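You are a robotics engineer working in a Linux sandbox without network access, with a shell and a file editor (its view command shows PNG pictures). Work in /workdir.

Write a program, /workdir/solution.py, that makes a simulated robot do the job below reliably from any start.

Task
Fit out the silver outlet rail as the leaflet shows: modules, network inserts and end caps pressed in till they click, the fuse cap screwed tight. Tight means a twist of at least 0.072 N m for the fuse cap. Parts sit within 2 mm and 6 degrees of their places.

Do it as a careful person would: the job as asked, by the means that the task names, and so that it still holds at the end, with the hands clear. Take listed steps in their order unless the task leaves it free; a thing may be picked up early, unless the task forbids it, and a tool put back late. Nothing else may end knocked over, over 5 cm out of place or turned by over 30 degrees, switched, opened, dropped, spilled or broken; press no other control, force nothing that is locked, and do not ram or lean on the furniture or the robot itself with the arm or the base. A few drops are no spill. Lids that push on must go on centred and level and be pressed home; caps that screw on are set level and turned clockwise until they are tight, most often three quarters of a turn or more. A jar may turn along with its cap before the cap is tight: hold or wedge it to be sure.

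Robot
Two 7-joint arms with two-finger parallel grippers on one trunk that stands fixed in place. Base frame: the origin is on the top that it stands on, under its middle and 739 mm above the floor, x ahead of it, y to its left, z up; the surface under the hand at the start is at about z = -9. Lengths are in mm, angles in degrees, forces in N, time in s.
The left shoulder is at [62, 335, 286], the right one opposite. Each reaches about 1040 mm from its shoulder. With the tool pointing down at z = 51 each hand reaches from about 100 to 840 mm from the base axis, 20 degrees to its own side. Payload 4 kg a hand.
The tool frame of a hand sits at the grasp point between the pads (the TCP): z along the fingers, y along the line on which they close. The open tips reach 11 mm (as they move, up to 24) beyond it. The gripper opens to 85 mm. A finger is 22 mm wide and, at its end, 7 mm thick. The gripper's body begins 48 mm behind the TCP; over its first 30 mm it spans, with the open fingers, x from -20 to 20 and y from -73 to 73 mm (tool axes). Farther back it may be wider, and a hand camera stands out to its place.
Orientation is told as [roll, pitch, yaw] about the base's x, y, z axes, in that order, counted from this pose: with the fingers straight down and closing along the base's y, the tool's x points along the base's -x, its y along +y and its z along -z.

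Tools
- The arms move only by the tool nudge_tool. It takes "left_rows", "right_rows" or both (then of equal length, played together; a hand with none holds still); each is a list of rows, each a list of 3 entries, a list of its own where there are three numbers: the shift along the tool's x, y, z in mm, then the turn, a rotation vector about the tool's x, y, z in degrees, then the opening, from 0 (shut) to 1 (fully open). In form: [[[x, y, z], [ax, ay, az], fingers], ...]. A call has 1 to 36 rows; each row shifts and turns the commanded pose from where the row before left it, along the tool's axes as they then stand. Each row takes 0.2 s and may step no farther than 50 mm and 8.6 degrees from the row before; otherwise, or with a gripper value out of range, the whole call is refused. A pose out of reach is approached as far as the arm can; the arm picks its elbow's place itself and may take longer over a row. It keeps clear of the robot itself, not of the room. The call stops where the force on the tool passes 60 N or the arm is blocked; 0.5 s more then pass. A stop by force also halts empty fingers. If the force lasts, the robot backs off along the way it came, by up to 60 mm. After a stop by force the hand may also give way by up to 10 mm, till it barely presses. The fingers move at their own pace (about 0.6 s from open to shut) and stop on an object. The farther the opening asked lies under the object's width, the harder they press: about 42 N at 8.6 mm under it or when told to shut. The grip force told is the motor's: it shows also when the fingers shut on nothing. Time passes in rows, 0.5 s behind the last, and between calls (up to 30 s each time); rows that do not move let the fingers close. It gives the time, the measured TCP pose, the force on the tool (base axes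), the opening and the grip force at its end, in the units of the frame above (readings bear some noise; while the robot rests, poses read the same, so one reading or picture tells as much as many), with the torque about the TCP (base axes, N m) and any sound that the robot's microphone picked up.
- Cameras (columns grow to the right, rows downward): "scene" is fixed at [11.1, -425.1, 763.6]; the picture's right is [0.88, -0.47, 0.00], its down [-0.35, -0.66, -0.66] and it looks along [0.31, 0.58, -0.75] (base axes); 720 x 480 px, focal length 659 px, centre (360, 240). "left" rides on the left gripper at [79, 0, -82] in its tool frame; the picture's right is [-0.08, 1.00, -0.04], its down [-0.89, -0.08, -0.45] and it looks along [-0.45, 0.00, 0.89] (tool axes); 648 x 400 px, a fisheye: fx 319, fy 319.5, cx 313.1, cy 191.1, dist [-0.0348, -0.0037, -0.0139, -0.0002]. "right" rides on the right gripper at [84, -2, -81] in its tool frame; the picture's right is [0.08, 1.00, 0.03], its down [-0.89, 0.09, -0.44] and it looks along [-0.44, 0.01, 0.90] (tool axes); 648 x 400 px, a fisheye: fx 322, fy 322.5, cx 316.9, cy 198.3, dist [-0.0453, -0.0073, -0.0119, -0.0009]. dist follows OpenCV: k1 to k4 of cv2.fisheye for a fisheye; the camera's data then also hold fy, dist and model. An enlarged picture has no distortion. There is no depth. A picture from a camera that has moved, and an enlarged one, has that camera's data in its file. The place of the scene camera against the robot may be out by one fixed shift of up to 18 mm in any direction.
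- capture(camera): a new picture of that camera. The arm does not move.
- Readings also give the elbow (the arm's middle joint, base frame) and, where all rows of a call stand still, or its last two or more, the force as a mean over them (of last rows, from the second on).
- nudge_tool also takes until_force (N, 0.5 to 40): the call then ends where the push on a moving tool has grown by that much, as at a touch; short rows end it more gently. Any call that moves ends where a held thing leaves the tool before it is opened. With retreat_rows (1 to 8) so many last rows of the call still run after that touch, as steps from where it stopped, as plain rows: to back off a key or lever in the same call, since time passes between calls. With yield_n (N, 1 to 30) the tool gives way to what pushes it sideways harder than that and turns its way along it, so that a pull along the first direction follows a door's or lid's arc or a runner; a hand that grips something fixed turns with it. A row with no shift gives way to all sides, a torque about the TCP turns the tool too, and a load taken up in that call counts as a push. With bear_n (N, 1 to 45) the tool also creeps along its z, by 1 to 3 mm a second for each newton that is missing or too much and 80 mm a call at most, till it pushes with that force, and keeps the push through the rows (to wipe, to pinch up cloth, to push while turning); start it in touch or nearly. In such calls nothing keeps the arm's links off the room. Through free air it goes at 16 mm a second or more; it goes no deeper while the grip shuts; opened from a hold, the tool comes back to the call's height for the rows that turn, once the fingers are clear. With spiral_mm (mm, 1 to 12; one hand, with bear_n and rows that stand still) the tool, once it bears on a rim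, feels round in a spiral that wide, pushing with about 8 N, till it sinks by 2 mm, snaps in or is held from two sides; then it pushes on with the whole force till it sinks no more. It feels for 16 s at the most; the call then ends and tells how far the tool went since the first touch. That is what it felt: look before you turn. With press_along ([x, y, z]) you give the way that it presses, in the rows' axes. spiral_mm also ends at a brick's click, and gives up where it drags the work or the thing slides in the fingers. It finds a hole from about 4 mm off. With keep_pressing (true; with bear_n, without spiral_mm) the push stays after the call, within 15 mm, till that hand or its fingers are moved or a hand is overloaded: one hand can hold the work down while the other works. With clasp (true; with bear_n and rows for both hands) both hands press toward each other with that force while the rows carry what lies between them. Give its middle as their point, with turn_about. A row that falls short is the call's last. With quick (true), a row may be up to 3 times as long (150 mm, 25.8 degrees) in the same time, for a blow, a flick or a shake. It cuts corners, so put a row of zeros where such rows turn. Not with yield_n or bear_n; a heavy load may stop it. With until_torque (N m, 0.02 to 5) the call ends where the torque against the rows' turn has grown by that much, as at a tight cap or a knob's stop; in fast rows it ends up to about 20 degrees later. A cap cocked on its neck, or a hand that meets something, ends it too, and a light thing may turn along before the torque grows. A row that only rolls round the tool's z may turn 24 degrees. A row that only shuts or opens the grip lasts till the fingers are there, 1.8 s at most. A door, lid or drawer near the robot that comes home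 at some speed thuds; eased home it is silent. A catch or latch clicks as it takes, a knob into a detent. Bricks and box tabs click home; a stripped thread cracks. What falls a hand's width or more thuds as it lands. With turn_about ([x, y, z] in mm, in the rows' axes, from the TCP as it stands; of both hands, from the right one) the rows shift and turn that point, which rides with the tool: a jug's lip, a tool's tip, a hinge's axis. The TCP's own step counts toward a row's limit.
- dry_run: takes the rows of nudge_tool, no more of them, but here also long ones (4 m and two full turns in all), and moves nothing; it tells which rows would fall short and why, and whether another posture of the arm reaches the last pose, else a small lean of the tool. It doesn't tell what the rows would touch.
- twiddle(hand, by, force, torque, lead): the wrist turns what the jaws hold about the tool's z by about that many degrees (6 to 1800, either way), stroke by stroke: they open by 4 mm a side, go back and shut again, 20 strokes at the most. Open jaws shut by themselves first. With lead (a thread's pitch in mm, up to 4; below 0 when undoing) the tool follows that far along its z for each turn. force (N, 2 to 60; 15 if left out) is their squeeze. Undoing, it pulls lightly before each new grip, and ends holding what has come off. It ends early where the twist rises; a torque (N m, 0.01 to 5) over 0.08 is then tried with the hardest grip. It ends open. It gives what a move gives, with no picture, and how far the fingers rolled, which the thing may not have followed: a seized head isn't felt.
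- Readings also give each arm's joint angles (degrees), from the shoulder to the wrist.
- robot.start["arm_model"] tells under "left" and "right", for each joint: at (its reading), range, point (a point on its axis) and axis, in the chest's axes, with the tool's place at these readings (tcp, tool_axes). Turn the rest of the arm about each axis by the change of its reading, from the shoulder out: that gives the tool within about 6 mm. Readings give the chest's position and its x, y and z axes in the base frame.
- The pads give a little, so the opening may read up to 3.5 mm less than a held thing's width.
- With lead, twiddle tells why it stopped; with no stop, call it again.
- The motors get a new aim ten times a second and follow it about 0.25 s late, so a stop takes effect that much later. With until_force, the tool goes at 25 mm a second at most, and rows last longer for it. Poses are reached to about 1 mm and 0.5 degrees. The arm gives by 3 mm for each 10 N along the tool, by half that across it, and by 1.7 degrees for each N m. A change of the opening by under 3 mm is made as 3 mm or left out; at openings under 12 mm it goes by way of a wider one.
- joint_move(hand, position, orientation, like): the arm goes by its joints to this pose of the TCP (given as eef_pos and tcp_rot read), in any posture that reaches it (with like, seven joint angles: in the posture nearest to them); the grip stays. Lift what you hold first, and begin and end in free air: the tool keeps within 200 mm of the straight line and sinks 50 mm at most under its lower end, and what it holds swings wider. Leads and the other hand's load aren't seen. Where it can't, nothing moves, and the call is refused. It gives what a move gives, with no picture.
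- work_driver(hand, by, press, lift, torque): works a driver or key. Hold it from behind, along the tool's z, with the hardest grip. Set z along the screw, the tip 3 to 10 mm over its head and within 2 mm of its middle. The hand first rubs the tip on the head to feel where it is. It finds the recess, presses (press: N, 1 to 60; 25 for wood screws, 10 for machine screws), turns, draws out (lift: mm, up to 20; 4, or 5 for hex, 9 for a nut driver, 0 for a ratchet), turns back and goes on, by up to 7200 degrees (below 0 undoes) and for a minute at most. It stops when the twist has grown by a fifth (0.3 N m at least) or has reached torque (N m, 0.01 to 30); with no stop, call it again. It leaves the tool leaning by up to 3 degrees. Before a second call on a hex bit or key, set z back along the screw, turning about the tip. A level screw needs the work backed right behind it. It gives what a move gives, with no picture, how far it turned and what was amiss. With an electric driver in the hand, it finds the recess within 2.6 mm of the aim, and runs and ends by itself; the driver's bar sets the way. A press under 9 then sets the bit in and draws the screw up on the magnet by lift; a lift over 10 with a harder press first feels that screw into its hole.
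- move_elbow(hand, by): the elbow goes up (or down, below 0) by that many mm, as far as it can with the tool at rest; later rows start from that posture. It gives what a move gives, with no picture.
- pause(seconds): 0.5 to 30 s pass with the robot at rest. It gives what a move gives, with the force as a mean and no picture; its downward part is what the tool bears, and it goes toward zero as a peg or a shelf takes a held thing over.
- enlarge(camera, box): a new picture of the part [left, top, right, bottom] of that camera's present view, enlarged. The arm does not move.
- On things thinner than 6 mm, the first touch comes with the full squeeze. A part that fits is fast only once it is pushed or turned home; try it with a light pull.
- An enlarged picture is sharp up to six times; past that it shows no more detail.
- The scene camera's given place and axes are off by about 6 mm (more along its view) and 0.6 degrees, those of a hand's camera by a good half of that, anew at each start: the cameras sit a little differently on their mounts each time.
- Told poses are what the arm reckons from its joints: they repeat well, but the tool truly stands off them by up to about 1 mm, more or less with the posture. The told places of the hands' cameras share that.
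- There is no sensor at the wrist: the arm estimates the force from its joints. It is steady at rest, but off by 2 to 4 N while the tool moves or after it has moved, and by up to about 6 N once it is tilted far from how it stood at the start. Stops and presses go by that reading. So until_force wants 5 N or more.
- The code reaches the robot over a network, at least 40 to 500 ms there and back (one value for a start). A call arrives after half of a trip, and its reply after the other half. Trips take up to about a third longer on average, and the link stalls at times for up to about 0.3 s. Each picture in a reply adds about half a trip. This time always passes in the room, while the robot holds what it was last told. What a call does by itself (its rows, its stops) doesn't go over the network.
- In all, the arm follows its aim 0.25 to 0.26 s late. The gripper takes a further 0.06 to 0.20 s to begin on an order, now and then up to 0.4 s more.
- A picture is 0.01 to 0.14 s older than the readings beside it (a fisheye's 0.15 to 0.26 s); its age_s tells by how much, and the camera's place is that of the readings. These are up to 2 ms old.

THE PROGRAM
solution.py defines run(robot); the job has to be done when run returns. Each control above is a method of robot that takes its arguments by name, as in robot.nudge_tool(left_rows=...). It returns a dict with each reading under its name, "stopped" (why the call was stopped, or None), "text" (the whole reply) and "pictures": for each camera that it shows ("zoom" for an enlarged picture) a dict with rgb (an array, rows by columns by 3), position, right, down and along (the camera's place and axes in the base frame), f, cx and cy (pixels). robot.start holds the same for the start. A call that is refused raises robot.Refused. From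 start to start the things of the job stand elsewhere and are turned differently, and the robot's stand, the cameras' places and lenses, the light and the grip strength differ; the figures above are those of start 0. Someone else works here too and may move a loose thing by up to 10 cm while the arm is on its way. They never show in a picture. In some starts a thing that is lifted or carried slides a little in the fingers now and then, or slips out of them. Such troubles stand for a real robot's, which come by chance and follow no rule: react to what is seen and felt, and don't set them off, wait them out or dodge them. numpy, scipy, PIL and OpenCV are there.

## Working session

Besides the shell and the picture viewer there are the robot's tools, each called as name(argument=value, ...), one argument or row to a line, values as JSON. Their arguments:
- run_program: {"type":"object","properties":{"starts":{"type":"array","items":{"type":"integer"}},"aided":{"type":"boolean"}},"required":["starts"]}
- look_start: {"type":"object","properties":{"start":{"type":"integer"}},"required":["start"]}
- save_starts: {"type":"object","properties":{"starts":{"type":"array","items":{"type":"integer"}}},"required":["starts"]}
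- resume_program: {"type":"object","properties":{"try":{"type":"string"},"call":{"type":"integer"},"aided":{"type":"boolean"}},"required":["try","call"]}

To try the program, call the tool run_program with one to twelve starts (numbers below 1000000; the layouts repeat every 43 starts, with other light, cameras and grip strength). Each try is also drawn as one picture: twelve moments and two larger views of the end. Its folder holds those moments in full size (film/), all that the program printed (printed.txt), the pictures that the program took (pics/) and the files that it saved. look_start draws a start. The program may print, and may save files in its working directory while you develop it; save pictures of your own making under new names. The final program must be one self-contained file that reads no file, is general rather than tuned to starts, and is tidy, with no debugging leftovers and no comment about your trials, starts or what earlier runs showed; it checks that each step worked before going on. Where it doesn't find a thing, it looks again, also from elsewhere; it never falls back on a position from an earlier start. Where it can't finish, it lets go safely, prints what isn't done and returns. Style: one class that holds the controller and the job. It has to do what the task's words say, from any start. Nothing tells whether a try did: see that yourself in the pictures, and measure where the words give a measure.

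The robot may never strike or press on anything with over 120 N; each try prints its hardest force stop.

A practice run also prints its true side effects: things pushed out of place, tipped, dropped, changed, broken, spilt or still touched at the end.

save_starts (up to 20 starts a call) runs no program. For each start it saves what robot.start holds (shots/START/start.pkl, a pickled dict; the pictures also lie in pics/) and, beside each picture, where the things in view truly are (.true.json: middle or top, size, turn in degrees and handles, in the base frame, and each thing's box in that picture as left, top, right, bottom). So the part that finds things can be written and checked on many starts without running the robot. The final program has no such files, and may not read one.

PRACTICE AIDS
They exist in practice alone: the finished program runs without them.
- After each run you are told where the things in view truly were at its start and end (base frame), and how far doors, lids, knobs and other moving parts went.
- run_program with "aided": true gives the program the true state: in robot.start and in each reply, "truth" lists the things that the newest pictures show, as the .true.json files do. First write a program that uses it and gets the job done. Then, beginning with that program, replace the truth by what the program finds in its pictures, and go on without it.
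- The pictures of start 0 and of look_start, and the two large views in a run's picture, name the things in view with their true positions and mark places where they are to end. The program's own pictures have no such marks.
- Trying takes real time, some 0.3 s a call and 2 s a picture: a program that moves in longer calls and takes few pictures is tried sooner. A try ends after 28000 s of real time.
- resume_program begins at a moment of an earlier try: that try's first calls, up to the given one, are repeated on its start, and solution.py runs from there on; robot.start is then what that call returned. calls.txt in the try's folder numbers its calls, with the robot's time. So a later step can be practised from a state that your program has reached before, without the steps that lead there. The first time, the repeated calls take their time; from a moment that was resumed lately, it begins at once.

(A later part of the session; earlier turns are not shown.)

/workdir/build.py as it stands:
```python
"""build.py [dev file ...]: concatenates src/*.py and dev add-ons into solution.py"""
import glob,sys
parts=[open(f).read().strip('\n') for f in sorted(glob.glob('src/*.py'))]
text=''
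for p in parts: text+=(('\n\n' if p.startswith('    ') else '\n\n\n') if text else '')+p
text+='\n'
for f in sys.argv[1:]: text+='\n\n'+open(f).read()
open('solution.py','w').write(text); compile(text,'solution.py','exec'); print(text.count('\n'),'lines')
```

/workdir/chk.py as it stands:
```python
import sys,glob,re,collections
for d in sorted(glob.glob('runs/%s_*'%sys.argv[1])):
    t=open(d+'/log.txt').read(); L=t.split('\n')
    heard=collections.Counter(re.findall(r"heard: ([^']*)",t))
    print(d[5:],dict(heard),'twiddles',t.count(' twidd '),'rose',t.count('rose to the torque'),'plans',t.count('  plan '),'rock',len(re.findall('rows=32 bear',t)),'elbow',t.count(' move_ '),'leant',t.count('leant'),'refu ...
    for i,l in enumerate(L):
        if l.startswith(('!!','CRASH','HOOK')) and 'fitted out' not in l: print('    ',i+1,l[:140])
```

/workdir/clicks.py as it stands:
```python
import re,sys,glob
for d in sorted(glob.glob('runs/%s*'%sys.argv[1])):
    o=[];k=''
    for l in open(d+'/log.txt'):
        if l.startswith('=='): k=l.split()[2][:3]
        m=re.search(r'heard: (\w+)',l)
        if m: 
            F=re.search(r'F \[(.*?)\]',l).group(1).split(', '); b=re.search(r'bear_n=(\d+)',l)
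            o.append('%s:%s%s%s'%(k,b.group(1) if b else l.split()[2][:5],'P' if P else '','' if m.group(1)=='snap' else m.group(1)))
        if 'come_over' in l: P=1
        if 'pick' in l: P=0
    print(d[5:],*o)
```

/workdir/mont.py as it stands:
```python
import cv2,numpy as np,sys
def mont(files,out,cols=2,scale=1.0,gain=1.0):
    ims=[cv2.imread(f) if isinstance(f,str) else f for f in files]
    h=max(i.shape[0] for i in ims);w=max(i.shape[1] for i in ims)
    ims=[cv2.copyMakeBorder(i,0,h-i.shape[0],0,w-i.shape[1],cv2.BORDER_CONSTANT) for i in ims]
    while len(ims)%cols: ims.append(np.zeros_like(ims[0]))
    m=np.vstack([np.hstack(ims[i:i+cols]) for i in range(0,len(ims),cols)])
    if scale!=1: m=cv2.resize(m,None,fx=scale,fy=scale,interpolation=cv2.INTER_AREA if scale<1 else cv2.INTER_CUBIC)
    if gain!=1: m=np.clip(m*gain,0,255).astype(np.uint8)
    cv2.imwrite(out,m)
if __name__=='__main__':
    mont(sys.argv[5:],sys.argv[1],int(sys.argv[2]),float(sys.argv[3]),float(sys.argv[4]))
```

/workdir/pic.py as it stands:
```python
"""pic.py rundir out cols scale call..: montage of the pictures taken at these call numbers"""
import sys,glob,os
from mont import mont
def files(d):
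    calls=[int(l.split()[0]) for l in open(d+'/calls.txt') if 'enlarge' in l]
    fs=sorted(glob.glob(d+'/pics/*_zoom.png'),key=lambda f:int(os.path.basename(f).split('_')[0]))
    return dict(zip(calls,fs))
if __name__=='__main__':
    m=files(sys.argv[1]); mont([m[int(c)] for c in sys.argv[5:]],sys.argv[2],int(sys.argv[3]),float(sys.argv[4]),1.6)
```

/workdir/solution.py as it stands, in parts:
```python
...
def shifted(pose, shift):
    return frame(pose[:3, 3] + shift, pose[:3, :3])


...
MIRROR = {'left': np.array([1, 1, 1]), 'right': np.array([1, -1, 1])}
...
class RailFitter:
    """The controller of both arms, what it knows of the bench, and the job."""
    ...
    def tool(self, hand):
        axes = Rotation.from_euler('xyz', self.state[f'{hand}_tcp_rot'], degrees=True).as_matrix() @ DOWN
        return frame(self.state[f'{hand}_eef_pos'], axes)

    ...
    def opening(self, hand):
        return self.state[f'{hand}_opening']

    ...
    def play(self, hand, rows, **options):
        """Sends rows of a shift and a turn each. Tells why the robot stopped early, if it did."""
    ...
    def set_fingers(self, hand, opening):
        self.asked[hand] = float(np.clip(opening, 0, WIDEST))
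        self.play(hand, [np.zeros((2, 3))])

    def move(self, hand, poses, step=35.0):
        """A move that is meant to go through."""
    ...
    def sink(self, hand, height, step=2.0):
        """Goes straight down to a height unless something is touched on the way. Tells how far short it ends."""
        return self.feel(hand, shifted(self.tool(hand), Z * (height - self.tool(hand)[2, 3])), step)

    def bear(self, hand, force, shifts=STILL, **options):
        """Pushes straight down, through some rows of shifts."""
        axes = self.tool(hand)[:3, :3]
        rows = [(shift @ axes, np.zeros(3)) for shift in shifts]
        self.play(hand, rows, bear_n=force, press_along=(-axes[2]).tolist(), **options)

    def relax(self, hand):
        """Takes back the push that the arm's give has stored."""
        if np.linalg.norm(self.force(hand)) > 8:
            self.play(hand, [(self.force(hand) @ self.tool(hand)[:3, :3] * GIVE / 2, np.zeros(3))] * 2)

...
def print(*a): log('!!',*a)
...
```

run_program(
  starts=[252,249,251],
)

```text
start 252: the program ran to its end; ended at 1509 s after 746 calls; force stops 0; side effects: none; picture: runs/049_start252/film.png
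truly, at the start (base frame, mm): black switch module middle [254.0, -271.0, 17.0], turned 60.0 degrees; grey fuse module middle [305.0, 14.0, 20.0], turned -107.0 degrees; white mains module middle [315.0, -71.0, 20.0], turned -159.0 degrees; white mains module middle [387.0, -75.0, 20.0], turned -175.0 degrees; red backup module middle [297.0, 143.0, 20.0], turned -74.0 degrees; green charger module middle [362.0, 202.0, 20.0], turned 148.0 degrees; yellow video module middle [266.0, 237.0, 20.0], turned -22.0 degrees; teal data module middle [429.0, -2.0, 17.0], turned -96.0 degrees; fuse cap middle [352.0, -193.0, 14.0], turned -82.0 degrees; network insert middle [313.0, -228.0, 14.0], turned -49.0 degrees; blue end cap middle [438.0, 93.0, 9.0], turned 4.0 degrees; network insert middle [398.0, -268.0, 10.0], turned -52.0 degrees; blue end cap middle [431.0, -209.0, 12.0], turned 6.0 degrees; outlet rail leaflet middle [574.0, -25.0, 128.0], turned -86.0 degrees; teal t-shirt middle [290.0, -462.0, 37.0], its own corners (two of the hem, then the upper outer ends) [[428.0, -496.0, -3.0], [290.0, -480.0, -3.0], [370.0, -379.0, -2.0], [364.0, -536.0, -3.0]], the middle of its top edge [149.0, -462.0, 5.0], 13% lying open; outlet kit board middle [281.0, -45.0, 5.0], turned -86.0 degrees
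truly, at the end (base frame, mm): black switch module middle [192.0, 91.0, 34.0], turned -86.0 degrees; grey fuse module middle [193.0, 59.0, 32.0], turned -86.0 degrees; white mains module middle [196.0, 19.0, 32.0], turned 94.0 degrees; white mains module middle [199.0, -28.0, 32.0], turned -86.0 degrees; red backup module middle [202.0, -76.0, 33.0], turned -86.0 degrees; green charger module middle [205.0, -116.0, 32.0], turned -86.0 degrees; yellow video module middle [207.0, -148.0, 32.0], turned -86.0 degrees; teal data module middle [210.0, -187.0, 32.0], turned -86.0 degrees; fuse cap middle [193.0, 59.0, 53.0], turned 105.0 degrees; network insert middle [198.0, -188.0, 50.0], turned -86.0 degrees; blue end cap middle [189.0, 119.0, 28.0], turned 94.0 degrees; network insert middle [222.0, -187.0, 50.0], turned 94.0 degrees; blue end cap middle [212.0, -224.0, 28.0], turned -86.0 degrees; teal t-shirt middle [290.0, -462.0, 37.0], its own corners (two of the hem, then the upper outer ends) [[428.0, -496.0, -3.0], [290.0, -480.0, -3.0], [370.0, -379.0, -2.0], [364.0, -536.0, -3.0]], the middle of its top edge [149.0, -462.0, 5.0], 13% lying open; rooting pot middle [197.0, 876.0, 20.0], turned -86.0 degrees; plant cutting middle [273.0, 882.0, 42.0], turned 124.0 degrees

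start 249: the program ran to its end; ended at 2176 s after 1011 calls; force stops 0; side effects: none; picture: runs/049_start249/film.png
truly, at the start (base frame, mm): black switch module middle [283.0, -204.0, 22.0], turned -43.0 degrees; grey fuse module middle [260.0, -53.0, 20.0], turned 127.0 degrees; white mains module middle [232.0, 90.0, 20.0], turned 83.0 degrees; white mains module middle [294.0, -124.0, 20.0], turned -110.0 degrees; red backup module middle [372.0, -105.0, 20.0], turned 100.0 degrees; green charger module middle [243.0, 11.0, 20.0], turned 81.0 degrees; yellow video module middle [297.0, 158.0, 20.0], turned 126.0 degrees; teal data module middle [346.0, -25.0, 20.0], turned -53.0 degrees; fuse cap middle [387.0, -164.0, 17.0], turned -142.0 degrees; network insert middle [320.0, -235.0, 10.0], turned -170.0 degrees; blue end cap middle [384.0, 69.0, 10.0], turned 12.0 degrees; network insert middle [306.0, -269.0, 10.0], turned -174.0 degrees; blue end cap middle [463.0, -219.0, 6.0], turned 176.0 degrees; outlet rail leaflet middle [548.0, -31.0, 129.0], turned -78.0 degrees; outlet kit board middle [260.0, -93.0, 6.0], turned -78.0 degrees; teal t-shirt middle [329.0, -504.0, 37.0], its own corners (two of the hem, then the upper outer ends) [[471.0, -518.0, -2.0], [333.0, -522.0, -2.0], [397.0, -410.0, -1.0], [414.0, -566.0, -3.0]], the middle of its top edge [190.0, -524.0, 5.0], 13% lying open
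truly, at the end (base frame, mm): black switch module middle [154.0, 26.0, 34.0], turned -78.0 degrees; grey fuse module middle [160.0, -5.0, 33.0], turned 102.0 degrees; white mains module middle [169.0, -43.0, 33.0], turned 102.0 degrees; white mains module middle [179.0, -89.0, 33.0], turned -78.0 degrees; red backup module middle [189.0, -135.0, 33.0], turned 103.0 degrees; green charger module middle [197.0, -174.0, 33.0], turned 102.0 degrees; yellow video module middle [204.0, -205.0, 33.0], turned 102.0 degrees; teal data module middle [212.0, -243.0, 33.0], turned -78.0 degrees; fuse cap middle [160.0, -5.0, 53.0], turned -26.0 degrees; network insert middle [200.0, -246.0, 50.0], turned -78.0 degrees; blue end cap middle [148.0, 54.0, 28.0], turned -78.0 degrees; network insert middle [224.0, -241.0, 50.0], turned 102.0 degrees; blue end cap middle [220.0, -278.0, 28.0], turned 102.0 degrees; teal t-shirt middle [329.0, -504.0, 37.0], its own corners (two of the hem, then the upper outer ends) [[471.0, -518.0, -2.0], [333.0, -522.0, -2.0], [397.0, -410.0, -1.0], [414.0, -566.0, -3.0]], the middle of its top edge [190.0, -524.0, 5.0], 13% lying open

start 251: the program ran to its end; ended at 977 s after 496 calls; force stops 0; side effects: none; picture: runs/049_start251/film.png
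truly, at the start (base frame, mm): black switch module middle [367.0, -28.0, 17.0], turned 111.0 degrees; grey fuse module middle [394.0, 263.0, 19.0], turned -14.0 degrees; white mains module middle [397.0, 45.0, 19.0], turned 173.0 degrees; white mains module middle [464.0, -9.0, 19.0], turned 139.0 degrees; red backup module middle [484.0, 113.0, 19.0], turned -10.0 degrees; green charger module middle [385.0, 152.0, 19.0], turned -96.0 degrees; yellow video module middle [468.0, 213.0, 19.0], turned -41.0 degrees; teal data module middle [479.0, 299.0, 19.0], turned 135.0 degrees; fuse cap middle [447.0, -101.0, 16.0], turned -94.0 degrees; network insert middle [400.0, -75.0, 10.0], turned -120.0 degrees; blue end cap middle [549.0, 187.0, 6.0], turned -18.0 degrees; network insert middle [248.0, -150.0, 10.0], turned 122.0 degrees; blue end cap middle [387.0, -165.0, 12.0], turned -81.0 degrees; outlet kit board middle [368.0, 78.0, 6.0], turned -101.0 degrees; outlet rail middle [294.0, 92.0, 20.0], turned -101.0 degrees; teal t-shirt middle [271.0, -327.0, 38.0], its own corners (two of the hem, then the upper outer ends) [[396.0, -396.0, -2.0], [267.0, -345.0, -2.0], [369.0, -268.0, -1.0], [324.0, -417.0, -2.0]], the middle of its top edge [135.0, -292.0, 6.0], 13% lying open
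truly, at the end (base frame, mm): black switch module middle [320.0, 226.0, 33.0], turned 79.0 degrees; grey fuse module middle [314.0, 196.0, 32.0], turned -101.0 degrees; white mains module middle [307.0, 159.0, 32.0], turned -101.0 degrees; white mains module middle [299.0, 115.0, 32.0], turned 79.0 degrees; red backup module middle [290.0, 70.0, 32.0], turned 79.0 degrees; green charger module middle [283.0, 33.0, 32.0], turned -101.0 degrees; yellow video module middle [278.0, 3.0, 32.0], turned -101.0 degrees; teal data module middle [270.0, -34.0, 32.0], turned 79.0 degrees; fuse cap middle [314.0, 196.0, 52.0], turned -122.0 degrees; network insert middle [259.0, -32.0, 48.0], turned -101.0 degrees; blue end cap middle [325.0, 253.0, 28.0], turned 79.0 degrees; network insert middle [282.0, -37.0, 48.0], turned 79.0 degrees; blue end cap middle [264.0, -68.0, 28.0], turned 79.0 degrees; teal t-shirt middle [271.0, -327.0, 38.0], its own corners (two of the hem, then the upper outer ends) [[396.0, -396.0, -2.0], [267.0, -345.0, -2.0], [369.0, -268.0, -1.0], [324.0, -417.0, -2.0]], the middle of its top edge [135.0, -292.0, 6.0], 13% lying open; rooting pot middle [523.0, 990.0, 21.0], turned -101.0 degrees; plant cutting middle [597.0, 976.0, 43.0], turned 109.0 degrees
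```

```bash
cd /workdir && python chk.py 049 2>/dev/null; cat lg.sh; python clicks.py 049 2>/dev/null; awk '/== @[0-9]+ insert/{f=1} /== @[0-9]+ end cap/{f=0} f' runs/049_start252/log.txt | grep -v "assume\|move<travel" | grep -A14 "  home" | cut -c1-210
```

```text
049_start249 {'snap': 12} twiddles 16 rose 2 plans 33 rock 0 elbow 15 leant 0 refused 0 fuse steps 2
     104 !! grey: the fingers did not close on it
     407 !! insert: it is not where it was
     449 !! insert: something is in the way of the fingers
     481 !! insert: something is in the way of the fingers
     517 !! insert: something is in the way of the fingers
     550 !! insert: something is in the way of the fingers
     580 !! insert: something is in the way of the fingers
     614 !! insert: something is in the way of the fingers
     685 !! insert: it slipped out of the fingers
     880 !! end cap: the fingers did not close on it
     910 !! end cap: the fingers did not close on it
     938 !! end cap: the fingers did not close on it
     978 !! end cap: the fingers did not close on it
049_start251 {'snap': 12} twiddles 14 rose 2 plans 19 rock 0 elbow 13 leant 0 refused 0 fuse steps 2
049_start252 {'snap': 12} twiddles 14 rose 2 plans 28 rock 0 elbow 13 leant 0 refused 0 fuse steps 3
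     134 !! white: it slipped out of the fingers
     268 !! yellow: it slipped out of the fingers
     293 !! yellow: it slipped out of the fingers
     347 !! yellow: it slipped out of the fingers
     447 !! teal: it slipped out of the fingers
     734 !! end cap: it sits in the fingers the wrong way
#!/bin/bash
# lg.sh run from to [width]
sed -n "$2,$3p" runs/$1/log.txt | sed -E 's/ nudge / /; s/rows=/r/; s/until_force=9/UF/; s/stopped in row/row/; s/ \((left|right) hand\)//; s/, /,/g; s/\.[0-9]([],])/\1/g; s/  +/ /g' | cut -c1-${4:-170}
049_start249 bla:45 gre:32P whi:32 whi:45 red:32 gre:32 yel:45 tea:32 ins:click ins:click end:32P end:32
049_start251 bla:32P gre:32 whi:45 whi:32 red:45 gre:32 yel:32 tea:32 ins:32 ins:45 end:32P end:32
049_start252 bla:feel<P gre:18 whi:18 whi:32 red:32 gre:18 yel:32 tea:18 ins:click ins:45P end:18 end:18
  home [ 197.5 -186.8   76.9] mouth 88.5
#475 1124s move<set_in nudge l rows=1 [197.5, -186.9, 116.6] [-0.1, -0.6, -176.2] F [0.2, -0.6, 0.8] op 16.0 
#476 1126s feel<sink nudge l rows=6 until_force=9 [197.6, -186.5, 91.3] [-0.1, -0.6, -176.2] F [-0.9, 0.7, 1.6] op 16.0 
#477 1128s feel<sink nudge l rows=8 until_force=9 [196.9, -186.8, 78.2] [-0.1, -0.6, -176.2] F [-1.9, 0.9, 4.6] op 16.0 
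#478 1130s bear<click nudge l rows=7 bear_n=18 [196.8, -187.2, 78.1] [0.1, -0.4, -176.2] F [-3.3, 4.0, 18.3] op 16.0 
#479 1132s bear<click nudge l rows=7 bear_n=32 [197.0, -187.2, 78.0] [0.1, -0.2, -176.1] F [-3.9, 8.7, 32.8] op 16.0 
#480 1134s bear<click nudge l rows=7 bear_n=45 [196.7, -187.5, 75.3] [0.3, 0.0, -176.0] F [-2.0, 12.2, 44.8] op 16.0 
#481 1134s click<set_in nudge l rows=2 [196.9, -187.4, 73.8] [0.2, 0.0, -176.1] F [-1.4, 13.0, 45.7] op 16.0 ['heard: snap']
#482 1136s relax<let_go nudge l rows=2 [197.0, -187.3, 73.9] [0.3, -0.1, -176.0] F [-0.4, 1.4, 20.6] op 16.0 
#483 1137s set_fingers<let_go nudge l rows=1 [197.0, -187.2, 73.9] [0.2, -0.1, -176.0] F [-1.5, 0.7, 1.6] op 21.6 
#484 1138s move<withdraw nudge l rows=2 [197.6, -183.9, 87.1] [-0.1, -0.5, -176.0] F [-0.8, 0.3, 0.7] op 21.6 
#485 1139s move<withdraw nudge l rows=1 [196.5, -187.8, 98.2] [0.2, -0.1, -176.0] F [-1.4, 0.3, 0.6] op 21.6 
== @547 insert 1139s
  @558 resight insert 0.74/0.82/149 0.86/0.97/222 0.48/0.75/38 0.50/0.90/63 moved 0.7 175.6 tilt 90 
  plan 6s insert left detour  w 18 cost 5.3 lean 40>50 tilt 90>0
--
  home [ 221.1 -186.5   77. ] mouth 88.7
#523 1227s move<set_in nudge l rows=1 [221.8, -186.6, 116.6] [0.1, 0.1, -176.2] F [-2.2, -0.3, 0.2] op 16.0 
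#524 1228s feel<sink nudge l rows=5 until_force=9 [221.6, -186.4, 91.7] [0.1, 0.1, -176.2] F [-1.4, -0.7, 1.3] op 16.0 
#525 1230s feel<sink nudge l rows=8 until_force=9 [221.8, -186.5, 88.0] [0.1, 0.1, -176.3] F [-0.2, 0.7, 2.0] op 16.0 ['stopped in row 6 (left hand): touch']
#526 1235s bear<set_in nudge l rows=7 bear_n=8 spiral_mm=3 [219.9, -185.5, 78.7] [0.7, 0.2, -176.3] F [-0.3, 0.2, 2.8] op 16.0 ['the left tool went since the first touch: [-1.3, 1.0, -9.4]', 'stopped in row 7 (
#527 1237s bear<click nudge l rows=7 bear_n=18 [219.9, -186.0, 78.5] [0.8, 0.3, -176.2] F [-0.8, 6.1, 18.5] op 16.0 
#528 1239s bear<click nudge l rows=7 bear_n=32 [220.3, -186.4, 78.3] [0.8, 0.5, -176.1] F [-1.7, 11.1, 32.9] op 16.0 
#529 1241s bear<click nudge l rows=7 bear_n=45 [220.6, -186.7, 75.1] [0.7, 0.6, -176.2] F [-3.6, 13.4, 44.0] op 16.0 
#530 1242s click<set_in nudge l rows=2 [220.4, -186.6, 74.3] [0.6, 0.6, -176.2] F [-3.8, 14.3, 47.6] op 16.0 
#531 1243s relax<let_go nudge l rows=2 [220.4, -186.1, 74.5] [1.3, 0.4, -176.2] F [-1.2, 1.0, 19.8] op 16.0 
#532 1244s set_fingers<let_go nudge l rows=1 [220.3, -186.1, 74.5] [1.2, 0.4, -176.3] F [-0.6, 0.1, 0.4] op 21.6 
#533 1245s move<withdraw nudge l rows=2 [220.5, -183.1, 87.1] [0.9, 0.1, -176.2] F [-0.9, 0.2, 0.6] op 21.6 
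#534 1246s move<withdraw nudge l rows=1 [219.4, -185.4, 98.7] [1.2, 0.4, -176.2] F [-2.0, -0.3, 0.5] op 21.6 
== @602 insert 1246s
#535 1247s set_fingers<come_over nudge l rows=1 [219.3, -185.5, 98.6] [1.2, 0.4, -176.2] F [-2.1, -0.2, 0.4] op 0.0 
  home [ 221.5 -186.4   84.7]
#537 1251s feel<sink nudge l rows=9 until_force=9 [221.9, -187.5, 86.1] [0.0, 0.1, -176.3] F [-1.3, 0.7, 2.4] op 0.0 ['stopped in row 9 (left hand): touch']
#538 1253s bear<click nudge l rows=7 bear_n=18 [221.8, -187.5, 85.8] [0.3, 0.2, -176.3] F [-1.8, 3.6, 17.6] op 0.0 
#539 1255s bear<click nudge l rows=7 bear_n=32 [221.8, -187.7, 85.6] [0.3, 0.3, -176.3] F [-2.6, 8.4, 31.7] op 0.0 
#540 1257s bear<click nudge l rows=7 bear_n=45 [222.1, -187.8, 84.6] [0.3, 0.3, -176.4] F [-3.4, 12.8, 43.3] op 0.0 ['heard: snap']
#541 1258s relax<press_home nudge l rows=2 [222.2, -187.0, 84.6] [0.4, 0.3, -176.3] F [-1.2, 4.1, 21.7] op 0.0 
#542 1260s move<withdraw nudge l rows=1 [221.0, -184.6, 88.2] [0.1, 0.2, -176.3] F [-1.4, 0.4, 1.1] op 0.0 
#543 1260s move<withdraw nudge l rows=1 [222.1, -187.1, 97.9] [0.0, 0.1, -176.3] F [-0.6, 1.0, -0.3] op 0.0 
```

```bash
cd /workdir && awk '$1>334 && $1<397' runs/046_start252/calls.txt | awk '{printf "%s:%s:%s  ", $1,$2,substr($4,1,3)} END{print ""}'; python build.py >/dev/null; cat >> solution.py <<'E'


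def run(robot):
    b = RailFitter.__new__(RailFitter)
    b.robot, b.state = robot, robot.start
    b.load = {h: [] for h in MIRROR}; b.clicked = False; b.leaning = []
    h = min(MIRROR, key=lambda h: b.tool(h)[2, 3])
    b.asked = {k: b.opening(k) for k in MIRROR}
    def show(tag):
        s = b.state
        print(tag, h, s[h + '_eef_pos'], s[h + '_tcp_rot'], 'F', s[h + '_contact_force'], 'T', s[h + '_torque'], s[h + '_opening'], [l for l in s['text'].split('\n') if 'heard' in l or 'stopped' in l])
    def truth():
        for cam in ('scene', h):
            print([(t['centre'], t['tilt']) for t in robot.capture(camera=cam).get('truth', []) if 'insert' in t['name']])
    show('start'); truth()
    for f in (18, 32, 45):
        b.bear(h, f); show(f)
    for i in range(3):
        b.play(h, [(-1.2 * b.tool(h)[2, :3], np.zeros(3))] * 2); show('extra')
    truth()
E
```

```text
335:748.7:twi  336:749.5:nud  337:750.5:nud  338:753.0:joi  339:755.1:joi  340:757.6:joi  341:759.8:joi  342:762.1:joi  343:763.1:nud  344:763.1:enl  345:765.3:joi  346:767.5:joi  347:769.5:joi  348:771.6:joi  349:773.7:joi  350:775.7:joi  351:776.7:nud  352:776.7:enl  353:778.6:nud  354:783.4:nud  355:783.5:enl  356:784.7:nud  357:786.9:nud  358:788.0:nud  359:789.2:nud  360:791.2:nud  361:791.2:enl  362:793.0:nud  363:794.8:nud  364:797.0:nud  365:798.9:nud  366:800.9:nud  367:802.9:nud  368:803.8:nud  369:804.8:nud  370:806.7:nud  371:807.7:nud  372:808.5:nud  373:811.6:joi  374:814.2:joi  375:816.0:joi  376:818.2:joi  377:820.6:joi  378:824.3:nud  379:824.4:enl  380:827.4:joi  381:830.5:joi  382:833.4:joi  383:836.4:joi  384:839.4:joi  385:841.6:joi  386:842.6:nud  387:842.7:enl  388:849.2:nud  389:851.2:joi  390:853.1:joi  391:854.9:joi  392:856.6:joi  393:858.8:joi  394:861.0:joi  395:863.4:joi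  396:865.5:joi  
```

resume_program(
  try="046_start252",
  call=488,
  aided=true,
)

```text
start 252: the program ran to its end; ended at 1048 s after 10 calls; force stops 0; side effects: pw insert is still touched; picture: runs/050_start252/film.png
truly, at the start (base frame, mm): black switch module middle [254.0, -271.0, 17.0], turned 60.0 degrees; grey fuse module middle [305.0, 14.0, 20.0], turned -107.0 degrees; white mains module middle [315.0, -71.0, 20.0], turned -159.0 degrees; white mains module middle [387.0, -75.0, 20.0], turned -175.0 degrees; red backup module middle [297.0, 143.0, 20.0], turned -74.0 degrees; green charger module middle [362.0, 202.0, 20.0], turned 148.0 degrees; yellow video module middle [266.0, 237.0, 20.0], turned -22.0 degrees; teal data module middle [429.0, -2.0, 17.0], turned -96.0 degrees; fuse cap middle [352.0, -193.0, 14.0], turned -82.0 degrees; network insert middle [313.0, -228.0, 14.0], turned -49.0 degrees; blue end cap middle [438.0, 93.0, 9.0], turned 4.0 degrees; network insert middle [398.0, -268.0, 10.0], turned -52.0 degrees; blue end cap middle [431.0, -209.0, 12.0], turned 6.0 degrees; outlet rail leaflet middle [574.0, -25.0, 128.0], turned -86.0 degrees; teal t-shirt middle [290.0, -462.0, 37.0], its own corners (two of the hem, then the upper outer ends) [[428.0, -496.0, -3.0], [290.0, -480.0, -3.0], [370.0, -379.0, -2.0], [364.0, -536.0, -3.0]], the middle of its top edge [149.0, -462.0, 5.0], 13% lying open; outlet kit board middle [281.0, -45.0, 5.0], turned -86.0 degrees
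truly, at the end (base frame, mm): black switch module middle [192.0, 90.0, 34.0], turned -86.0 degrees; grey fuse module middle [194.0, 59.0, 32.0], turned -86.0 degrees; white mains module middle [197.0, 19.0, 32.0], turned -86.0 degrees; white mains module middle [200.0, -29.0, 33.0], turned 94.0 degrees; red backup module middle [203.0, -76.0, 32.0], turned -86.0 degrees; green charger module middle [206.0, -116.0, 33.0], turned 94.0 degrees; yellow video module middle [209.0, -148.0, 32.0], turned -86.0 degrees; teal data module middle [211.0, -188.0, 32.0], turned -86.0 degrees; fuse cap middle [194.0, 59.0, 53.0], turned 109.0 degrees; network insert middle [199.0, -188.0, 51.0], turned -86.0 degrees; blue end cap middle [438.0, 93.0, 9.0], turned 5.0 degrees; network insert middle [223.0, -187.0, 50.0], turned 94.0 degrees; blue end cap middle [431.0, -210.0, 12.0], turned -2.0 degrees; outlet rail middle [202.0, -53.0, 20.0], turned -86.0 degrees; outlet kit board middle [281.0, -46.0, 5.0], turned -86.0 degrees; teal t-shirt middle [290.0, -462.0, 37.0], its own corners (two of the hem, then the upper outer ends) [[428.0, -496.0, -3.0], [290.0, -480.0, -3.0], [370.0, -379.0, -2.0], [364.0, -536.0, -3.0]], the middle of its top edge [149.0, -462.0, 5.0], 13% lying open
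start left [222.3, -185.5, 86.0] [-0.1, 0.1, -176.2] F [-1.2, -0.1, 1.6] T [0.28, -0.07, 0.06] 0.0 ["stopped in row 9 (left hand): the force on the tool changed by as much as was asked; the commanded pose now lies on the row's line, as far along as the tool got"]
[([198.0, -188.0, 51.0], 0), ([223.0, -187.0, 51.0], 0)]
[([198.0, -188.0, 51.0], 0), ([223.0, -187.0, 51.0], 0)]
18 left [222.4, -185.7, 85.8] [-0.1, 0.2, -176.2] F [-2.4, 5.6, 17.7] T [0.41, -0.03, 0.04] 0.0 []
32 left [222.4, -185.8, 85.6] [-0.1, 0.3, -176.2] F [-3.3, 10.7, 32.2] T [0.55, -0.02, 0.01] 0.0 []
45 left [222.5, -185.8, 85.6] [0.1, 0.4, -176.3] F [-4.8, 14.3, 44.6] T [0.65, 0.02, 0.02] 0.0 []
extra left [222.6, -185.9, 85.5] [0.1, 0.4, -176.3] F [-5.0, 15.6, 47.9] T [0.67, 0.03, 0.06] 0.0 []
extra left [222.5, -186.0, 84.5] [0.0, 0.4, -176.3] F [-4.7, 17.5, 52.7] T [0.62, 0.16, 0.03] 0.0 ['heard: snap']
extra left [222.5, -186.1, 84.5] [0.1, 0.4, -176.3] F [-4.8, 18.7, 56.0] T [0.64, 0.18, 0.02] 0.0 []
[([199.0, -188.0, 51.0], 0), ([223.0, -187.0, 50.0], 1)]
[([199.0, -188.0, 51.0], 0), ([223.0, -187.0, 50.0], 1)]
```

```bash
cd /workdir && cat > t_probe.py <<'E'
def probe(robot):
    b = RailFitter.__new__(RailFitter)
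    b.robot, b.state = robot, robot.start
    b.load = {h: [] for h in MIRROR}; b.clicked = False; b.leaning = []
    h = min(MIRROR, key=lambda h: b.tool(h)[2, 3])
    b.asked = {k: b.opening(k) for k in MIRROR}
    def show(tag):
        s = b.state
        print(tag, h[0], s[h + '_eef_pos'], s[h + '_tcp_rot'], 'F', s[h + '_contact_force'], s[h + '_opening'], s[h + '_grip_force'], [l[:60] for l in s['text'].split('\n') if 'heard' in l or 'stopped' in l])
    def truth(word='insert'):
        print([(t['centre'], t['foot_top_z'], t['tilt']) for t in robot.capture(camera='scene').get('truth', []) if word in t['name']])
    return b, h, show, truth
E
python build.py t_probe.py >/dev/null; cat >> solution.py <<'E'


def run(robot):
    b, h, show, truth = probe(robot)
    b.asked[h] = 0
    show('start'); truth()
    b.play(h, [(-1.2 * b.tool(h)[2, :3], np.zeros(3))] * 2); show('extra'); truth()
    b.relax(h); show('relax'); truth()
    b.set_fingers(h, 21.9); show('open'); truth()
    here = b.tool(h)
    b.move(h, [shifted(here, Z * 25)], 15); show('up'); truth()
    b.set_fingers(h, 0)
    b.sink(h, 80, 4); show('touch')
    for f in (8, 18, 32, 45):
        b.bear(h, f); show(f)
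    for i in range(3):
        b.play(h, [(-1.2 * b.tool(h)[2, :3], np.zeros(3))] * 2); show('extra')
    truth()
E
```

```text
(no output)
```

resume_program(
  try="046_start252",
  call=367,
  aided=true,
)

```text
start 252: the program ran to its end; ended at 823 s after 20 calls; force stops 0; side effects: pw insert is still touched; picture: runs/051_start252/film.png
truly, at the start (base frame, mm): black switch module middle [254.0, -271.0, 17.0], turned 60.0 degrees; grey fuse module middle [305.0, 14.0, 20.0], turned -107.0 degrees; white mains module middle [315.0, -71.0, 20.0], turned -159.0 degrees; white mains module middle [387.0, -75.0, 20.0], turned -175.0 degrees; red backup module middle [297.0, 143.0, 20.0], turned -74.0 degrees; green charger module middle [362.0, 202.0, 20.0], turned 148.0 degrees; yellow video module middle [266.0, 237.0, 20.0], turned -22.0 degrees; teal data module middle [429.0, -2.0, 17.0], turned -96.0 degrees; fuse cap middle [352.0, -193.0, 14.0], turned -82.0 degrees; network insert middle [313.0, -228.0, 14.0], turned -49.0 degrees; blue end cap middle [438.0, 93.0, 9.0], turned 4.0 degrees; network insert middle [398.0, -268.0, 10.0], turned -52.0 degrees; blue end cap middle [431.0, -209.0, 12.0], turned 6.0 degrees; outlet rail leaflet middle [574.0, -25.0, 128.0], turned -86.0 degrees; teal t-shirt middle [290.0, -462.0, 37.0], its own corners (two of the hem, then the upper outer ends) [[428.0, -496.0, -3.0], [290.0, -480.0, -3.0], [370.0, -379.0, -2.0], [364.0, -536.0, -3.0]], the middle of its top edge [149.0, -462.0, 5.0], 13% lying open; outlet kit board middle [281.0, -45.0, 5.0], turned -86.0 degrees
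truly, at the end (base frame, mm): black switch module middle [192.0, 91.0, 34.0], turned -86.0 degrees; grey fuse module middle [194.0, 59.0, 32.0], turned -86.0 degrees; white mains module middle [197.0, 19.0, 32.0], turned -86.0 degrees; white mains module middle [200.0, -29.0, 33.0], turned 94.0 degrees; red backup module middle [203.0, -76.0, 32.0], turned -86.0 degrees; green charger module middle [206.0, -116.0, 33.0], turned 94.0 degrees; yellow video module middle [209.0, -148.0, 32.0], turned -86.0 degrees; teal data module middle [211.0, -188.0, 32.0], turned -86.0 degrees; fuse cap middle [194.0, 59.0, 53.0], turned 109.0 degrees; network insert middle [199.0, -189.0, 50.0], turned -86.0 degrees; blue end cap middle [438.0, 93.0, 9.0], turned 4.0 degrees; network insert middle [398.0, -268.0, 10.0], turned -144.0 degrees; blue end cap middle [431.0, -210.0, 12.0], turned -3.0 degrees; outlet rail middle [202.0, -52.0, 20.0], turned -86.0 degrees; outlet kit board middle [281.0, -46.0, 5.0], turned -86.0 degrees; teal t-shirt middle [290.0, -462.0, 37.0], its own corners (two of the hem, then the upper outer ends) [[428.0, -496.0, -3.0], [290.0, -480.0, -3.0], [370.0, -379.0, -2.0], [364.0, -536.0, -3.0]], the middle of its top edge [149.0, -462.0, 5.0], 13% lying open
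start l [198.8, -188.3, 75.4] [0.1, 0.4, -176.2] F [-2.3, 11.7, 44.7] 16.0 46.9 []
[([198.0, -188.0, 51.0], [39.0, 62.0], 0), ([398.0, -268.0, 10.0], [2.0, 18.0], 90)]
extra l [199.0, -188.3, 73.6] [0.0, 0.4, -176.2] F [-1.2, 11.9, 47.8] 16.0 46.4 ['heard: snap']
[([198.0, -188.0, 50.0], [38.0, 61.0], 1), ([398.0, -268.0, 10.0], [2.0, 18.0], 90)]
relax l [199.2, -188.2, 73.8] [0.2, 0.1, -176.2] F [-0.6, -0.3, 19.9] 16.0 46.8 ['heard: pop']
[([198.0, -188.0, 50.0], [38.0, 61.0], 0), ([398.0, -268.0, 10.0], [2.0, 18.0], 90)]
open l [198.8, -188.0, 74.5] [0.1, 0.1, -176.2] F [-1.4, 0.1, 1.5] 21.6 0.1 []
[([198.0, -188.0, 51.0], [40.0, 62.0], 0), ([398.0, -268.0, 10.0], [2.0, 18.0], 90)]
up l [198.4, -188.5, 98.9] [0.2, 0.2, -176.7] F [0.4, 0.2, 0.8] 21.6 0.0 []
[([198.0, -188.0, 51.0], [40.0, 62.0], 0), ([398.0, -268.0, 10.0], [2.0, 18.0], 90)]
touch l [198.2, -188.8, 86.1] [0.1, 0.1, -176.7] F [-1.6, -0.2, 2.8] 0.0 37.6 ['stopped in row 5 (left hand): the force on the tool changed ']
8 l [198.6, -188.8, 86.0] [0.3, 0.1, -176.7] F [-2.4, -0.2, 7.0] 0.0 37.0 []
18 l [198.6, -188.9, 85.8] [0.3, 0.2, -176.7] F [-2.8, 3.2, 17.6] 0.0 37.2 []
32 l [198.6, -189.3, 85.6] [0.2, 0.2, -176.6] F [-3.6, 9.1, 31.8] 0.0 36.7 []
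45 l [198.5, -188.9, 84.3] [0.3, 0.2, -176.6] F [-3.3, 13.5, 44.8] 0.0 36.5 ['heard: snap']
extra l [198.5, -189.0, 84.2] [0.3, 0.3, -176.6] F [-3.5, 15.4, 50.3] 0.0 36.6 []
extra l [198.5, -189.0, 84.2] [0.3, 0.3, -176.6] F [-3.7, 16.6, 53.9] 0.0 36.4 []
extra l [198.5, -189.1, 84.2] [0.3, 0.3, -176.6] F [-3.9, 17.9, 57.3] 0.0 37.1 []
[([199.0, -189.0, 50.0], [38.0, 61.0], 1), ([398.0, -268.0, 10.0], [2.0, 18.0], 90)]
```

```bash
cd /workdir; grep -ho "heard: [^']*" runs/*/log.txt | sort | uniq -c; sed -n 395,640p runs/049_start249/log.txt | grep -v "assume\|move<travel\|set_fingers\|withdraw" | sed -E 's/ nudge / /; s/rows=/r/; s/until_force=9/UF/; s/stopped in row/row/; s/ \((left|right) hand\)//; s/, /,/g; s/  +/ /g' | cut -c1-190
```

```text
    440 heard: snap
      1 heard: thud
 @355 resight insert 0.13/0.20/-135 0.12/0.19/-138 0.12/0.33/-128 0.07/0.32/-140 moved 1.8 89.8 tilt 93 
 plan 3s insert left detour w 23 cost 3.7 lean 3>10 tilt 93>90
 @365 resight insert 0.39/0.73/5 0.01/0.54/-54 0.23/0.59/-25 0.07/0.52/-52 moved 4.6 4.2 tilt 93 
!! insert: it is not where it was
== @365 insert 843s
 @371 resight insert 0.76/0.97/153 0.72/0.95/136 0.63/0.96/89 0.57/0.94/76 moved 1.4 0.9 tilt 90 
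 @371 resight end cap 0.88/0.99/286 0.89/0.99/227 moved 0.1 0.3 tilt 90 
 @371 spot 1s insert [ 307 -270 11] t91?;
 @378 resight insert 0.84/0.98/217 0.80/0.87/182 0.46/0.94/54 0.54/0.82/63 moved 0.4 1.0 tilt 90 
 plan 2s insert right detour w 18 cost 6.2 lean 40>50 tilt 90>0
 @401 resight insert 0.89/0.96/120 0.81/0.78/93 0.63/0.80/54 0.67/0.68/53 moved 0.5 0.3 tilt 90 
#360 919s move<pick r r2 [323.3,-267.6,71.1] [0.0,-40.1,-174.7] F [-0.3,-3.3,-0.2] op 26.6 
#361 922s feel<pick r r9 UF [322.7,-268.4,36.4] [0.0,-40.1,-174.6] F [0.1,-1.5,2.2] op 26.6 ['row 9: touch']
!! insert: something is in the way of the fingers
== @404 insert 924s
 @415 resight insert 0.79/0.96/176 0.75/0.92/144 0.59/0.94/88 0.57/0.90/71 moved 1.1 0.8 tilt 90 
 @415 resight end cap 0.87/0.99/256 0.87/0.99/181 moved 0.2 0.3 tilt 90 
 @415 spot 1s insert [ 306 -270 12] t90?;
 @422 resight insert 0.74/0.97/164 0.61/0.90/111 0.50/0.96/69 0.48/0.86/53 moved 0.5 3.2 tilt 90 
 plan 3s insert right detour w 18 cost 6.9 lean 40>50 tilt 90>0
 @430 resight insert 0.89/0.97/118 0.82/0.78/95 0.61/0.84/59 0.50/0.69/25 moved 1.0 0.1 tilt 90 
#384 980s move<pick r r2 [323.1,-267.9,69.5] [0.0,-40.2,-174.3] F [-0.1,-1.1,2.9] op 26.6 
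#385 983s feel<pick r r8 UF [323.5,-267.5,36.7] [-0.1,-40.1,-174.7] F [-0.2,-2.2,2.7] op 26.6 ['row 8: touch']
!! insert: something is in the way of the fingers
== @433 insert 985s
 @444 resight insert 0.76/0.96/163 0.71/0.94/133 0.57/0.94/80 0.55/0.91/67 moved 0.9 0.9 tilt 90 
 @444 resight end cap 0.88/0.99/258 0.88/0.99/185 moved 0.2 0.3 tilt 90 
 @444 spot 1s insert [ 307 -270 12] t90?;
 @451 resight insert 0.74/0.97/165 0.62/0.90/112 0.51/0.97/73 0.49/0.86/54 moved 0.4 3.3 tilt 90 
 plan 2s insert right detour w 18 cost 8.3 lean 35>55 tilt 90>0
 @463 resight insert 0.89/0.96/119 0.81/0.79/92 0.62/0.82/56 0.48/0.70/21 moved 1.1 0.1 tilt 90 
#412 1050s move<pick r r2 [323.4,-267.9,70.9] [0.0,-35.1,-174.7] F [0.5,-0.4,0.7] op 26.6 
#413 1053s feel<pick r r8 UF [323.4,-267.7,37.0] [-0.1,-35.0,-174.6] F [1.7,-1.6,2.5] op 26.6 ['row 8: touch']
!! insert: something is in the way of the fingers
== @466 insert 1055s
 @476 resight insert 0.78/0.95/170 0.73/0.93/140 0.59/0.94/86 0.56/0.92/70 moved 1.0 0.9 tilt 90 
 @476 resight end cap 0.87/0.99/254 0.87/0.99/181 moved 0.8 0.3 tilt 90 
 @476 spot 1s insert [ 306 -270 11] t88?;
 @482 resight insert 0.75/0.97/171 0.67/0.90/131 0.52/0.95/73 0.50/0.87/61 moved 0.3 4.0 tilt 90 
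 plan 2s insert right detour w 18 cost 9.1 lean 30>60 tilt 90>0
 @493 resight insert 0.89/0.96/117 0.80/0.80/91 0.62/0.83/55 0.60/0.70/44 moved 0.8 0.2 tilt 90 
#437 1116s move<pick r r2 [320.8,-268.7,71.3] [-0.2,-30.1,-174.5] F [-0.9,-1.0,2.4] op 26.6 
#438 1119s feel<pick r r9 UF [321.4,-268.3,37.3] [0.1,-29.8,-174.7] F [-0.4,-1.0,3.3] op 26.6 ['row 9: touch']
!! insert: something is in the way of the fingers
== @496 insert 1120s
 @506 resight insert 0.78/0.95/171 0.72/0.94/137 0.58/0.93/84 0.56/0.92/69 moved 1.0 0.9 tilt 90 
 @506 resight end cap 0.87/0.99/256 0.87/0.99/182 moved 0.5 0.3 tilt 90 
 @506 spot 1s insert [ 307 -270 12] t89?;
 @512 resight insert 0.74/0.97/167 0.65/0.90/125 0.53/0.96/80 0.49/0.85/54 moved 0.2 3.4 tilt 90 
 plan 4s insert right detour w 18 cost 9.3 lean 35>55 tilt 90>0
 @520 resight insert 0.88/0.96/116 0.80/0.79/91 0.60/0.85/57 0.48/0.70/21 moved 0.7 0.2 tilt 90 
#459 1174s move<pick r r2 [322.6,-268.5,71.3] [-0.2,-35.3,-174.6] F [-2.3,-0.6,2.5] op 26.6 
#460 1176s feel<pick r r8 UF [323.6,-267.8,37.0] [0.1,-34.9,-174.3] F [-0.5,-0.6,2.5] op 26.6 ['row 8: touch']
!! insert: something is in the way of the fingers
== @523 insert 1178s
 @535 resight insert 0.75/0.96/162 0.71/0.93/132 0.53/0.94/70 0.53/0.91/61 moved 1.2 0.9 tilt 90 
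 @535 resight end cap 0.87/0.99/256 0.87/0.99/182 moved 0.4 0.3 tilt 90 
 @535 spot 1s insert [ 307 -270 11] t89?;
 @542 resight insert 0.75/0.97/170 0.66/0.90/131 0.54/0.95/79 0.47/0.89/48 moved 0.4 3.4 tilt 90 
 plan 5s insert right detour w 18 cost 10.3 lean 30>60 tilt 90>0
 @551 resight insert 0.89/0.96/119 0.80/0.81/92 0.64/0.82/56 0.67/0.71/54 moved 0.2 0.5 tilt 90 
#485 1239s move<pick r r2 [321.3,-269.1,71.6] [-0.2,-29.9,-174.9] F [1.4,-2.6,0.5] op 26.6 
#486 1241s feel<pick r r8 UF [322.0,-268.6,37.3] [0.0,-29.7,-174.9] F [1.5,-2.4,-0.2] op 26.6 ['row 8: touch']
!! insert: something is in the way of the fingers
== @554 insert 1243s
 @569 resight insert 0.77/0.95/168 0.72/0.94/136 0.57/0.93/81 0.56/0.91/69 moved 1.2 0.9 tilt 90 
 @569 resight end cap 0.88/0.99/259 0.88/0.99/185 moved 0.1 0.3 tilt 90 
 @569 spot 1s insert [ 307 -270 12] t90?;
 @576 resight insert 0.74/0.97/164 0.65/0.90/126 0.52/0.96/79 0.49/0.86/58 moved 0.3 3.2 tilt 90 
 plan 9s insert left detour w 23 cost 3.4 lean 0>0 tilt 90>90
```

```bash
cd /workdir && sed -n 862,1010p runs/049_start249/log.txt | grep -v "assume\|move<travel\|withdraw" | sed -E 's/ nudge / /; s/rows=/r/; s/until_force=9/UF/; s/stopped in row/row/; s/ \((left|right) hand\)//; s/, /,/g; s/  +/ /g' | cut -c1-190
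```

```text
#694 1714s set_fingers<pick r r1 [372.4,76.6,26.9] [0.5,-44.7,-36.6] F [-0.7,3.1,2.2] op 55.9 
#695 1715s move<pick r r3 [371.6,77.4,65.6] [-0.2,-45.1,-36.1] F [-0.7,0.9,0.9] op 55.9 
 @787 grip end cap 0.42/0.99/48 0.59/0.99/88 0.59/0.99/88 18 best 0.63 d [-0.8 0.3 3.4] [ 0.4 3.1 -0.6] 
#697 1721s move<set_down r r1 [307.5,47.3,82.6] [0.1,41.8,-30.7] F [-0.6,1.0,-1.0] op 55.1 
#698 1724s feel<set_down r r9 UF [306.9,47.8,42.1] [0.0,41.8,-30.7] F [-2.2,-0.8,1.3] op 55.1 
#699 1725s set_fingers<let_go r r1 [307.0,47.7,42.3] [0.0,41.7,-30.6] F [-2.6,-0.5,1.5] op 60.3 
== @791 end cap 1726s 350MB
 plan 4s end cap right seat w 19 cost 5.3 lean 0>0 tilt 0>0
#701 1731s set_fingers<pick r r1 [306.5,47.5,94.4] [0.0,41.7,-30.6] F [-1.3,-2.7,-2.1] op 34.4 
 @794 resight end cap 0.81/0.99/127 0.55/0.98/-20 moved 0.4 1.7 tilt 0 
#703 1737s move<pick r r2 [292.7,57.0,107.9] [0.2,0.1,61.7] F [1.1,0.4,-0.3] op 34.4 
#704 1740s feel<pick r r9 UF [292.0,55.5,68.2] [0.2,0.1,61.7] F [-0.5,2.6,2.3] op 34.4 
#705 1741s set_fingers<pick r r1 [292.1,55.7,69.4] [-0.3,0.1,61.7] F [-0.6,0.9,4.5] op 0.0 
#706 1742s set_fingers<let_go r r1 [291.9,55.6,68.4] [-0.3,0.1,61.7] F [-0.4,1.3,1.6] op 24.8 
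!! end cap: the fingers did not close on it
== @799 end cap 1743s 350MB
 @813 spot 1s end cap [292 56 24] t0;
 plan 4s end cap right seat w 19 cost 6.4 lean 0>0 tilt 0>0
#720 1779s set_fingers<pick r r1 [295.4,19.9,206.9] [0.0,-7.9,101.9] F [-1.3,0.0,0.8] op 34.0 
 @822 resight end cap 0.77/0.99/119 0.52/0.98/-27 moved 0.4 0.4 tilt 0 
#728 1794s move<pick r r2 [292.2,56.5,108.7] [0.2,0.1,-119.0] F [-1.5,-0.8,-1.2] op 34.0 
#729 1796s feel<pick r r9 UF [292.1,55.8,68.1] [0.2,0.0,-119.0] F [-2.0,0.1,0.4] op 34.0 
#730 1798s set_fingers<pick r r1 [292.1,55.9,69.4] [0.3,0.1,-119.0] F [-1.4,0.1,2.5] op 0.0 
#731 1799s set_fingers<let_go r r1 [291.6,56.2,69.0] [0.2,0.2,-118.6] F [-1.2,1.6,2.1] op 24.8 
!! end cap: the fingers did not close on it
== @827 end cap 1800s 350MB
 @832 spot 1s end cap [292 56 24] t1;
 plan 4s end cap left seat w 19 cost 7.3 lean 1>0 tilt 1>0
#736 1813s set_fingers<pick l r1 [231.8,652.8,174.8] [13.4,-34.9,-122.1] F [-0.2,-1.0,0.6] op 34.0 
 @847 resight end cap 0.81/0.99/127 0.55/0.98/-14 moved 0.7 0.6 tilt 0 
#750 1843s move<pick l r2 [292.4,56.0,107.9] [0.2,-0.2,61.8] F [-0.6,-2.2,1.8] op 34.0 
#751 1846s feel<pick l r9 UF [291.8,56.7,66.8] [0.4,0.0,61.8] F [0.2,-1.7,3.0] op 34.0 
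#752 1847s set_fingers<pick l r1 [292.3,56.0,69.3] [0.0,0.0,62.3] F [0.8,-0.4,7.2] op 0.0 
#753 1849s set_fingers<let_go l r1 [292.3,56.1,69.3] [0.0,0.0,62.2] F [0.0,-1.3,0.3] op 24.8 
!! end cap: the fingers did not close on it
== @853 end cap 1851s 350MB
 @860 spot 0s end cap [292 56 23] t1;
 plan 12s end cap left detour w 55 cost 2.0 lean 1>0 tilt 1>0
#761 1876s set_fingers<pick l r1 [304.0,30.2,205.2] [-0.4,-8.0,102.3] F [1.0,0.8,0.6] op 69.6 
 @863 resight end cap 0.86/0.99/167 0.57/0.99/26 moved 0.8 0.6 tilt 0 
#763 1882s move<pick l r2 [292.3,54.6,74.4] [0.0,-0.3,-28.1] F [-0.4,-1.3,1.8] op 69.6 
#764 1885s feel<pick l r8 UF [291.8,55.4,35.7] [0.1,0.2,-28.2] F [-0.8,-1.4,2.2] op 69.6 
#765 1886s set_fingers<pick l r1 [291.7,55.5,35.6] [-0.4,0.3,-28.2] F [-0.3,-1.2,0.6] op 54.4 
#766 1888s move<pick l r3 [292.3,55.6,75.3] [0.0,-0.2,-28.6] F [-0.9,-0.2,-0.9] op 54.4 
 @869 grip end cap 0.79/0.99/154 0.79/0.99/154 0.79/0.99/154 4 best 0.79 d [-0.1 -0.2 -0.1] [-0.1 0. 0. ] 
#768 1891s move<set_down l r1 [289.4,72.9,75.2] [0.1,-0.2,-60.0] F [0.2,-0.4,1.9] op 54.4 
#769 1894s feel<set_down l r9 UF [289.2,72.7,35.3] [0.1,-0.2,-60.0] F [0.1,-1.1,5.5] op 54.4 
#770 1895s set_fingers<let_go l r1 [289.3,72.6,34.3] [0.1,-0.2,-60.0] F [0.3,-0.5,1.9] op 60.3 
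== @873 end cap 1897s 350MB
 plan 3s end cap left seat w 19 cost 7.2 lean 0>0 tilt 0>0
#772 1902s set_fingers<pick l r1 [288.8,72.3,92.9] [0.1,-0.2,-60.0] F [-0.6,-1.2,-1.1] op 34.4 
 @883 resight end cap 0.77/0.99/120 0.52/0.98/-23 moved 0.1 0.0 tilt 0 
#781 1924s move<pick l r2 [289.8,71.7,108.1] [-0.1,0.0,-150.0] F [-1.7,-1.7,1.0] op 34.4 
#782 1927s feel<pick l r9 UF [289.3,72.3,67.7] [-0.1,0.0,-150.0] F [0.6,-1.5,1.8] op 34.4 
#783 1928s set_fingers<pick l r1 [289.5,72.2,69.4] [-0.1,0.0,-150.0] F [-0.2,-0.8,6.2] op 0.0 
#784 1930s set_fingers<let_go l r1 [289.5,72.3,69.3] [-0.1,0.0,-150.0] F [-0.7,-1.4,1.1] op 24.8 
!! end cap: the fingers did not close on it
== @889 end cap 1932s 350MB
 @901 spot 0s end cap [289 72 24] t1;
 plan 4s end cap right seat w 19 cost 9.0 lean 9>10 tilt 1>0
#797 1957s set_fingers<pick r r1 [162.3,-671.0,195.8] [-37.7,7.6,87.9] F [-0.3,1.2,-0.3] op 34.0 
 @920 resight end cap 0.83/0.99/111 0.51/0.97/-51 moved 0.3 0.9 tilt 0 
```

```bash
cd /workdir; grep enlarge runs/049_start249/calls.txt | awk '$1>345 && $1<435 {printf "%s ", $1}'; echo; python pic.py runs/049_start249 v/s249.png 3 0.62 $(grep enlarge runs/049_start249/calls.txt | awk '$1>364 && $1<402 {printf "%s ", $1}'); grep -h "plan .*end cap .* seat" runs/0{36,39,42,49}_*/log.txt | awk '{print $7,$8,($7=="press"?$9:"")}' | sed -E 's/w (1[0-9]|20)/w 19/; s/w (4[0-9]|5[0-9])/w 52/' | sort | uniq -c
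```

```text
353 355 365 369 371 376 378 401 411 415 417 422 430 
     37 press w 52
      5 w 19 
     15 w 52 
```

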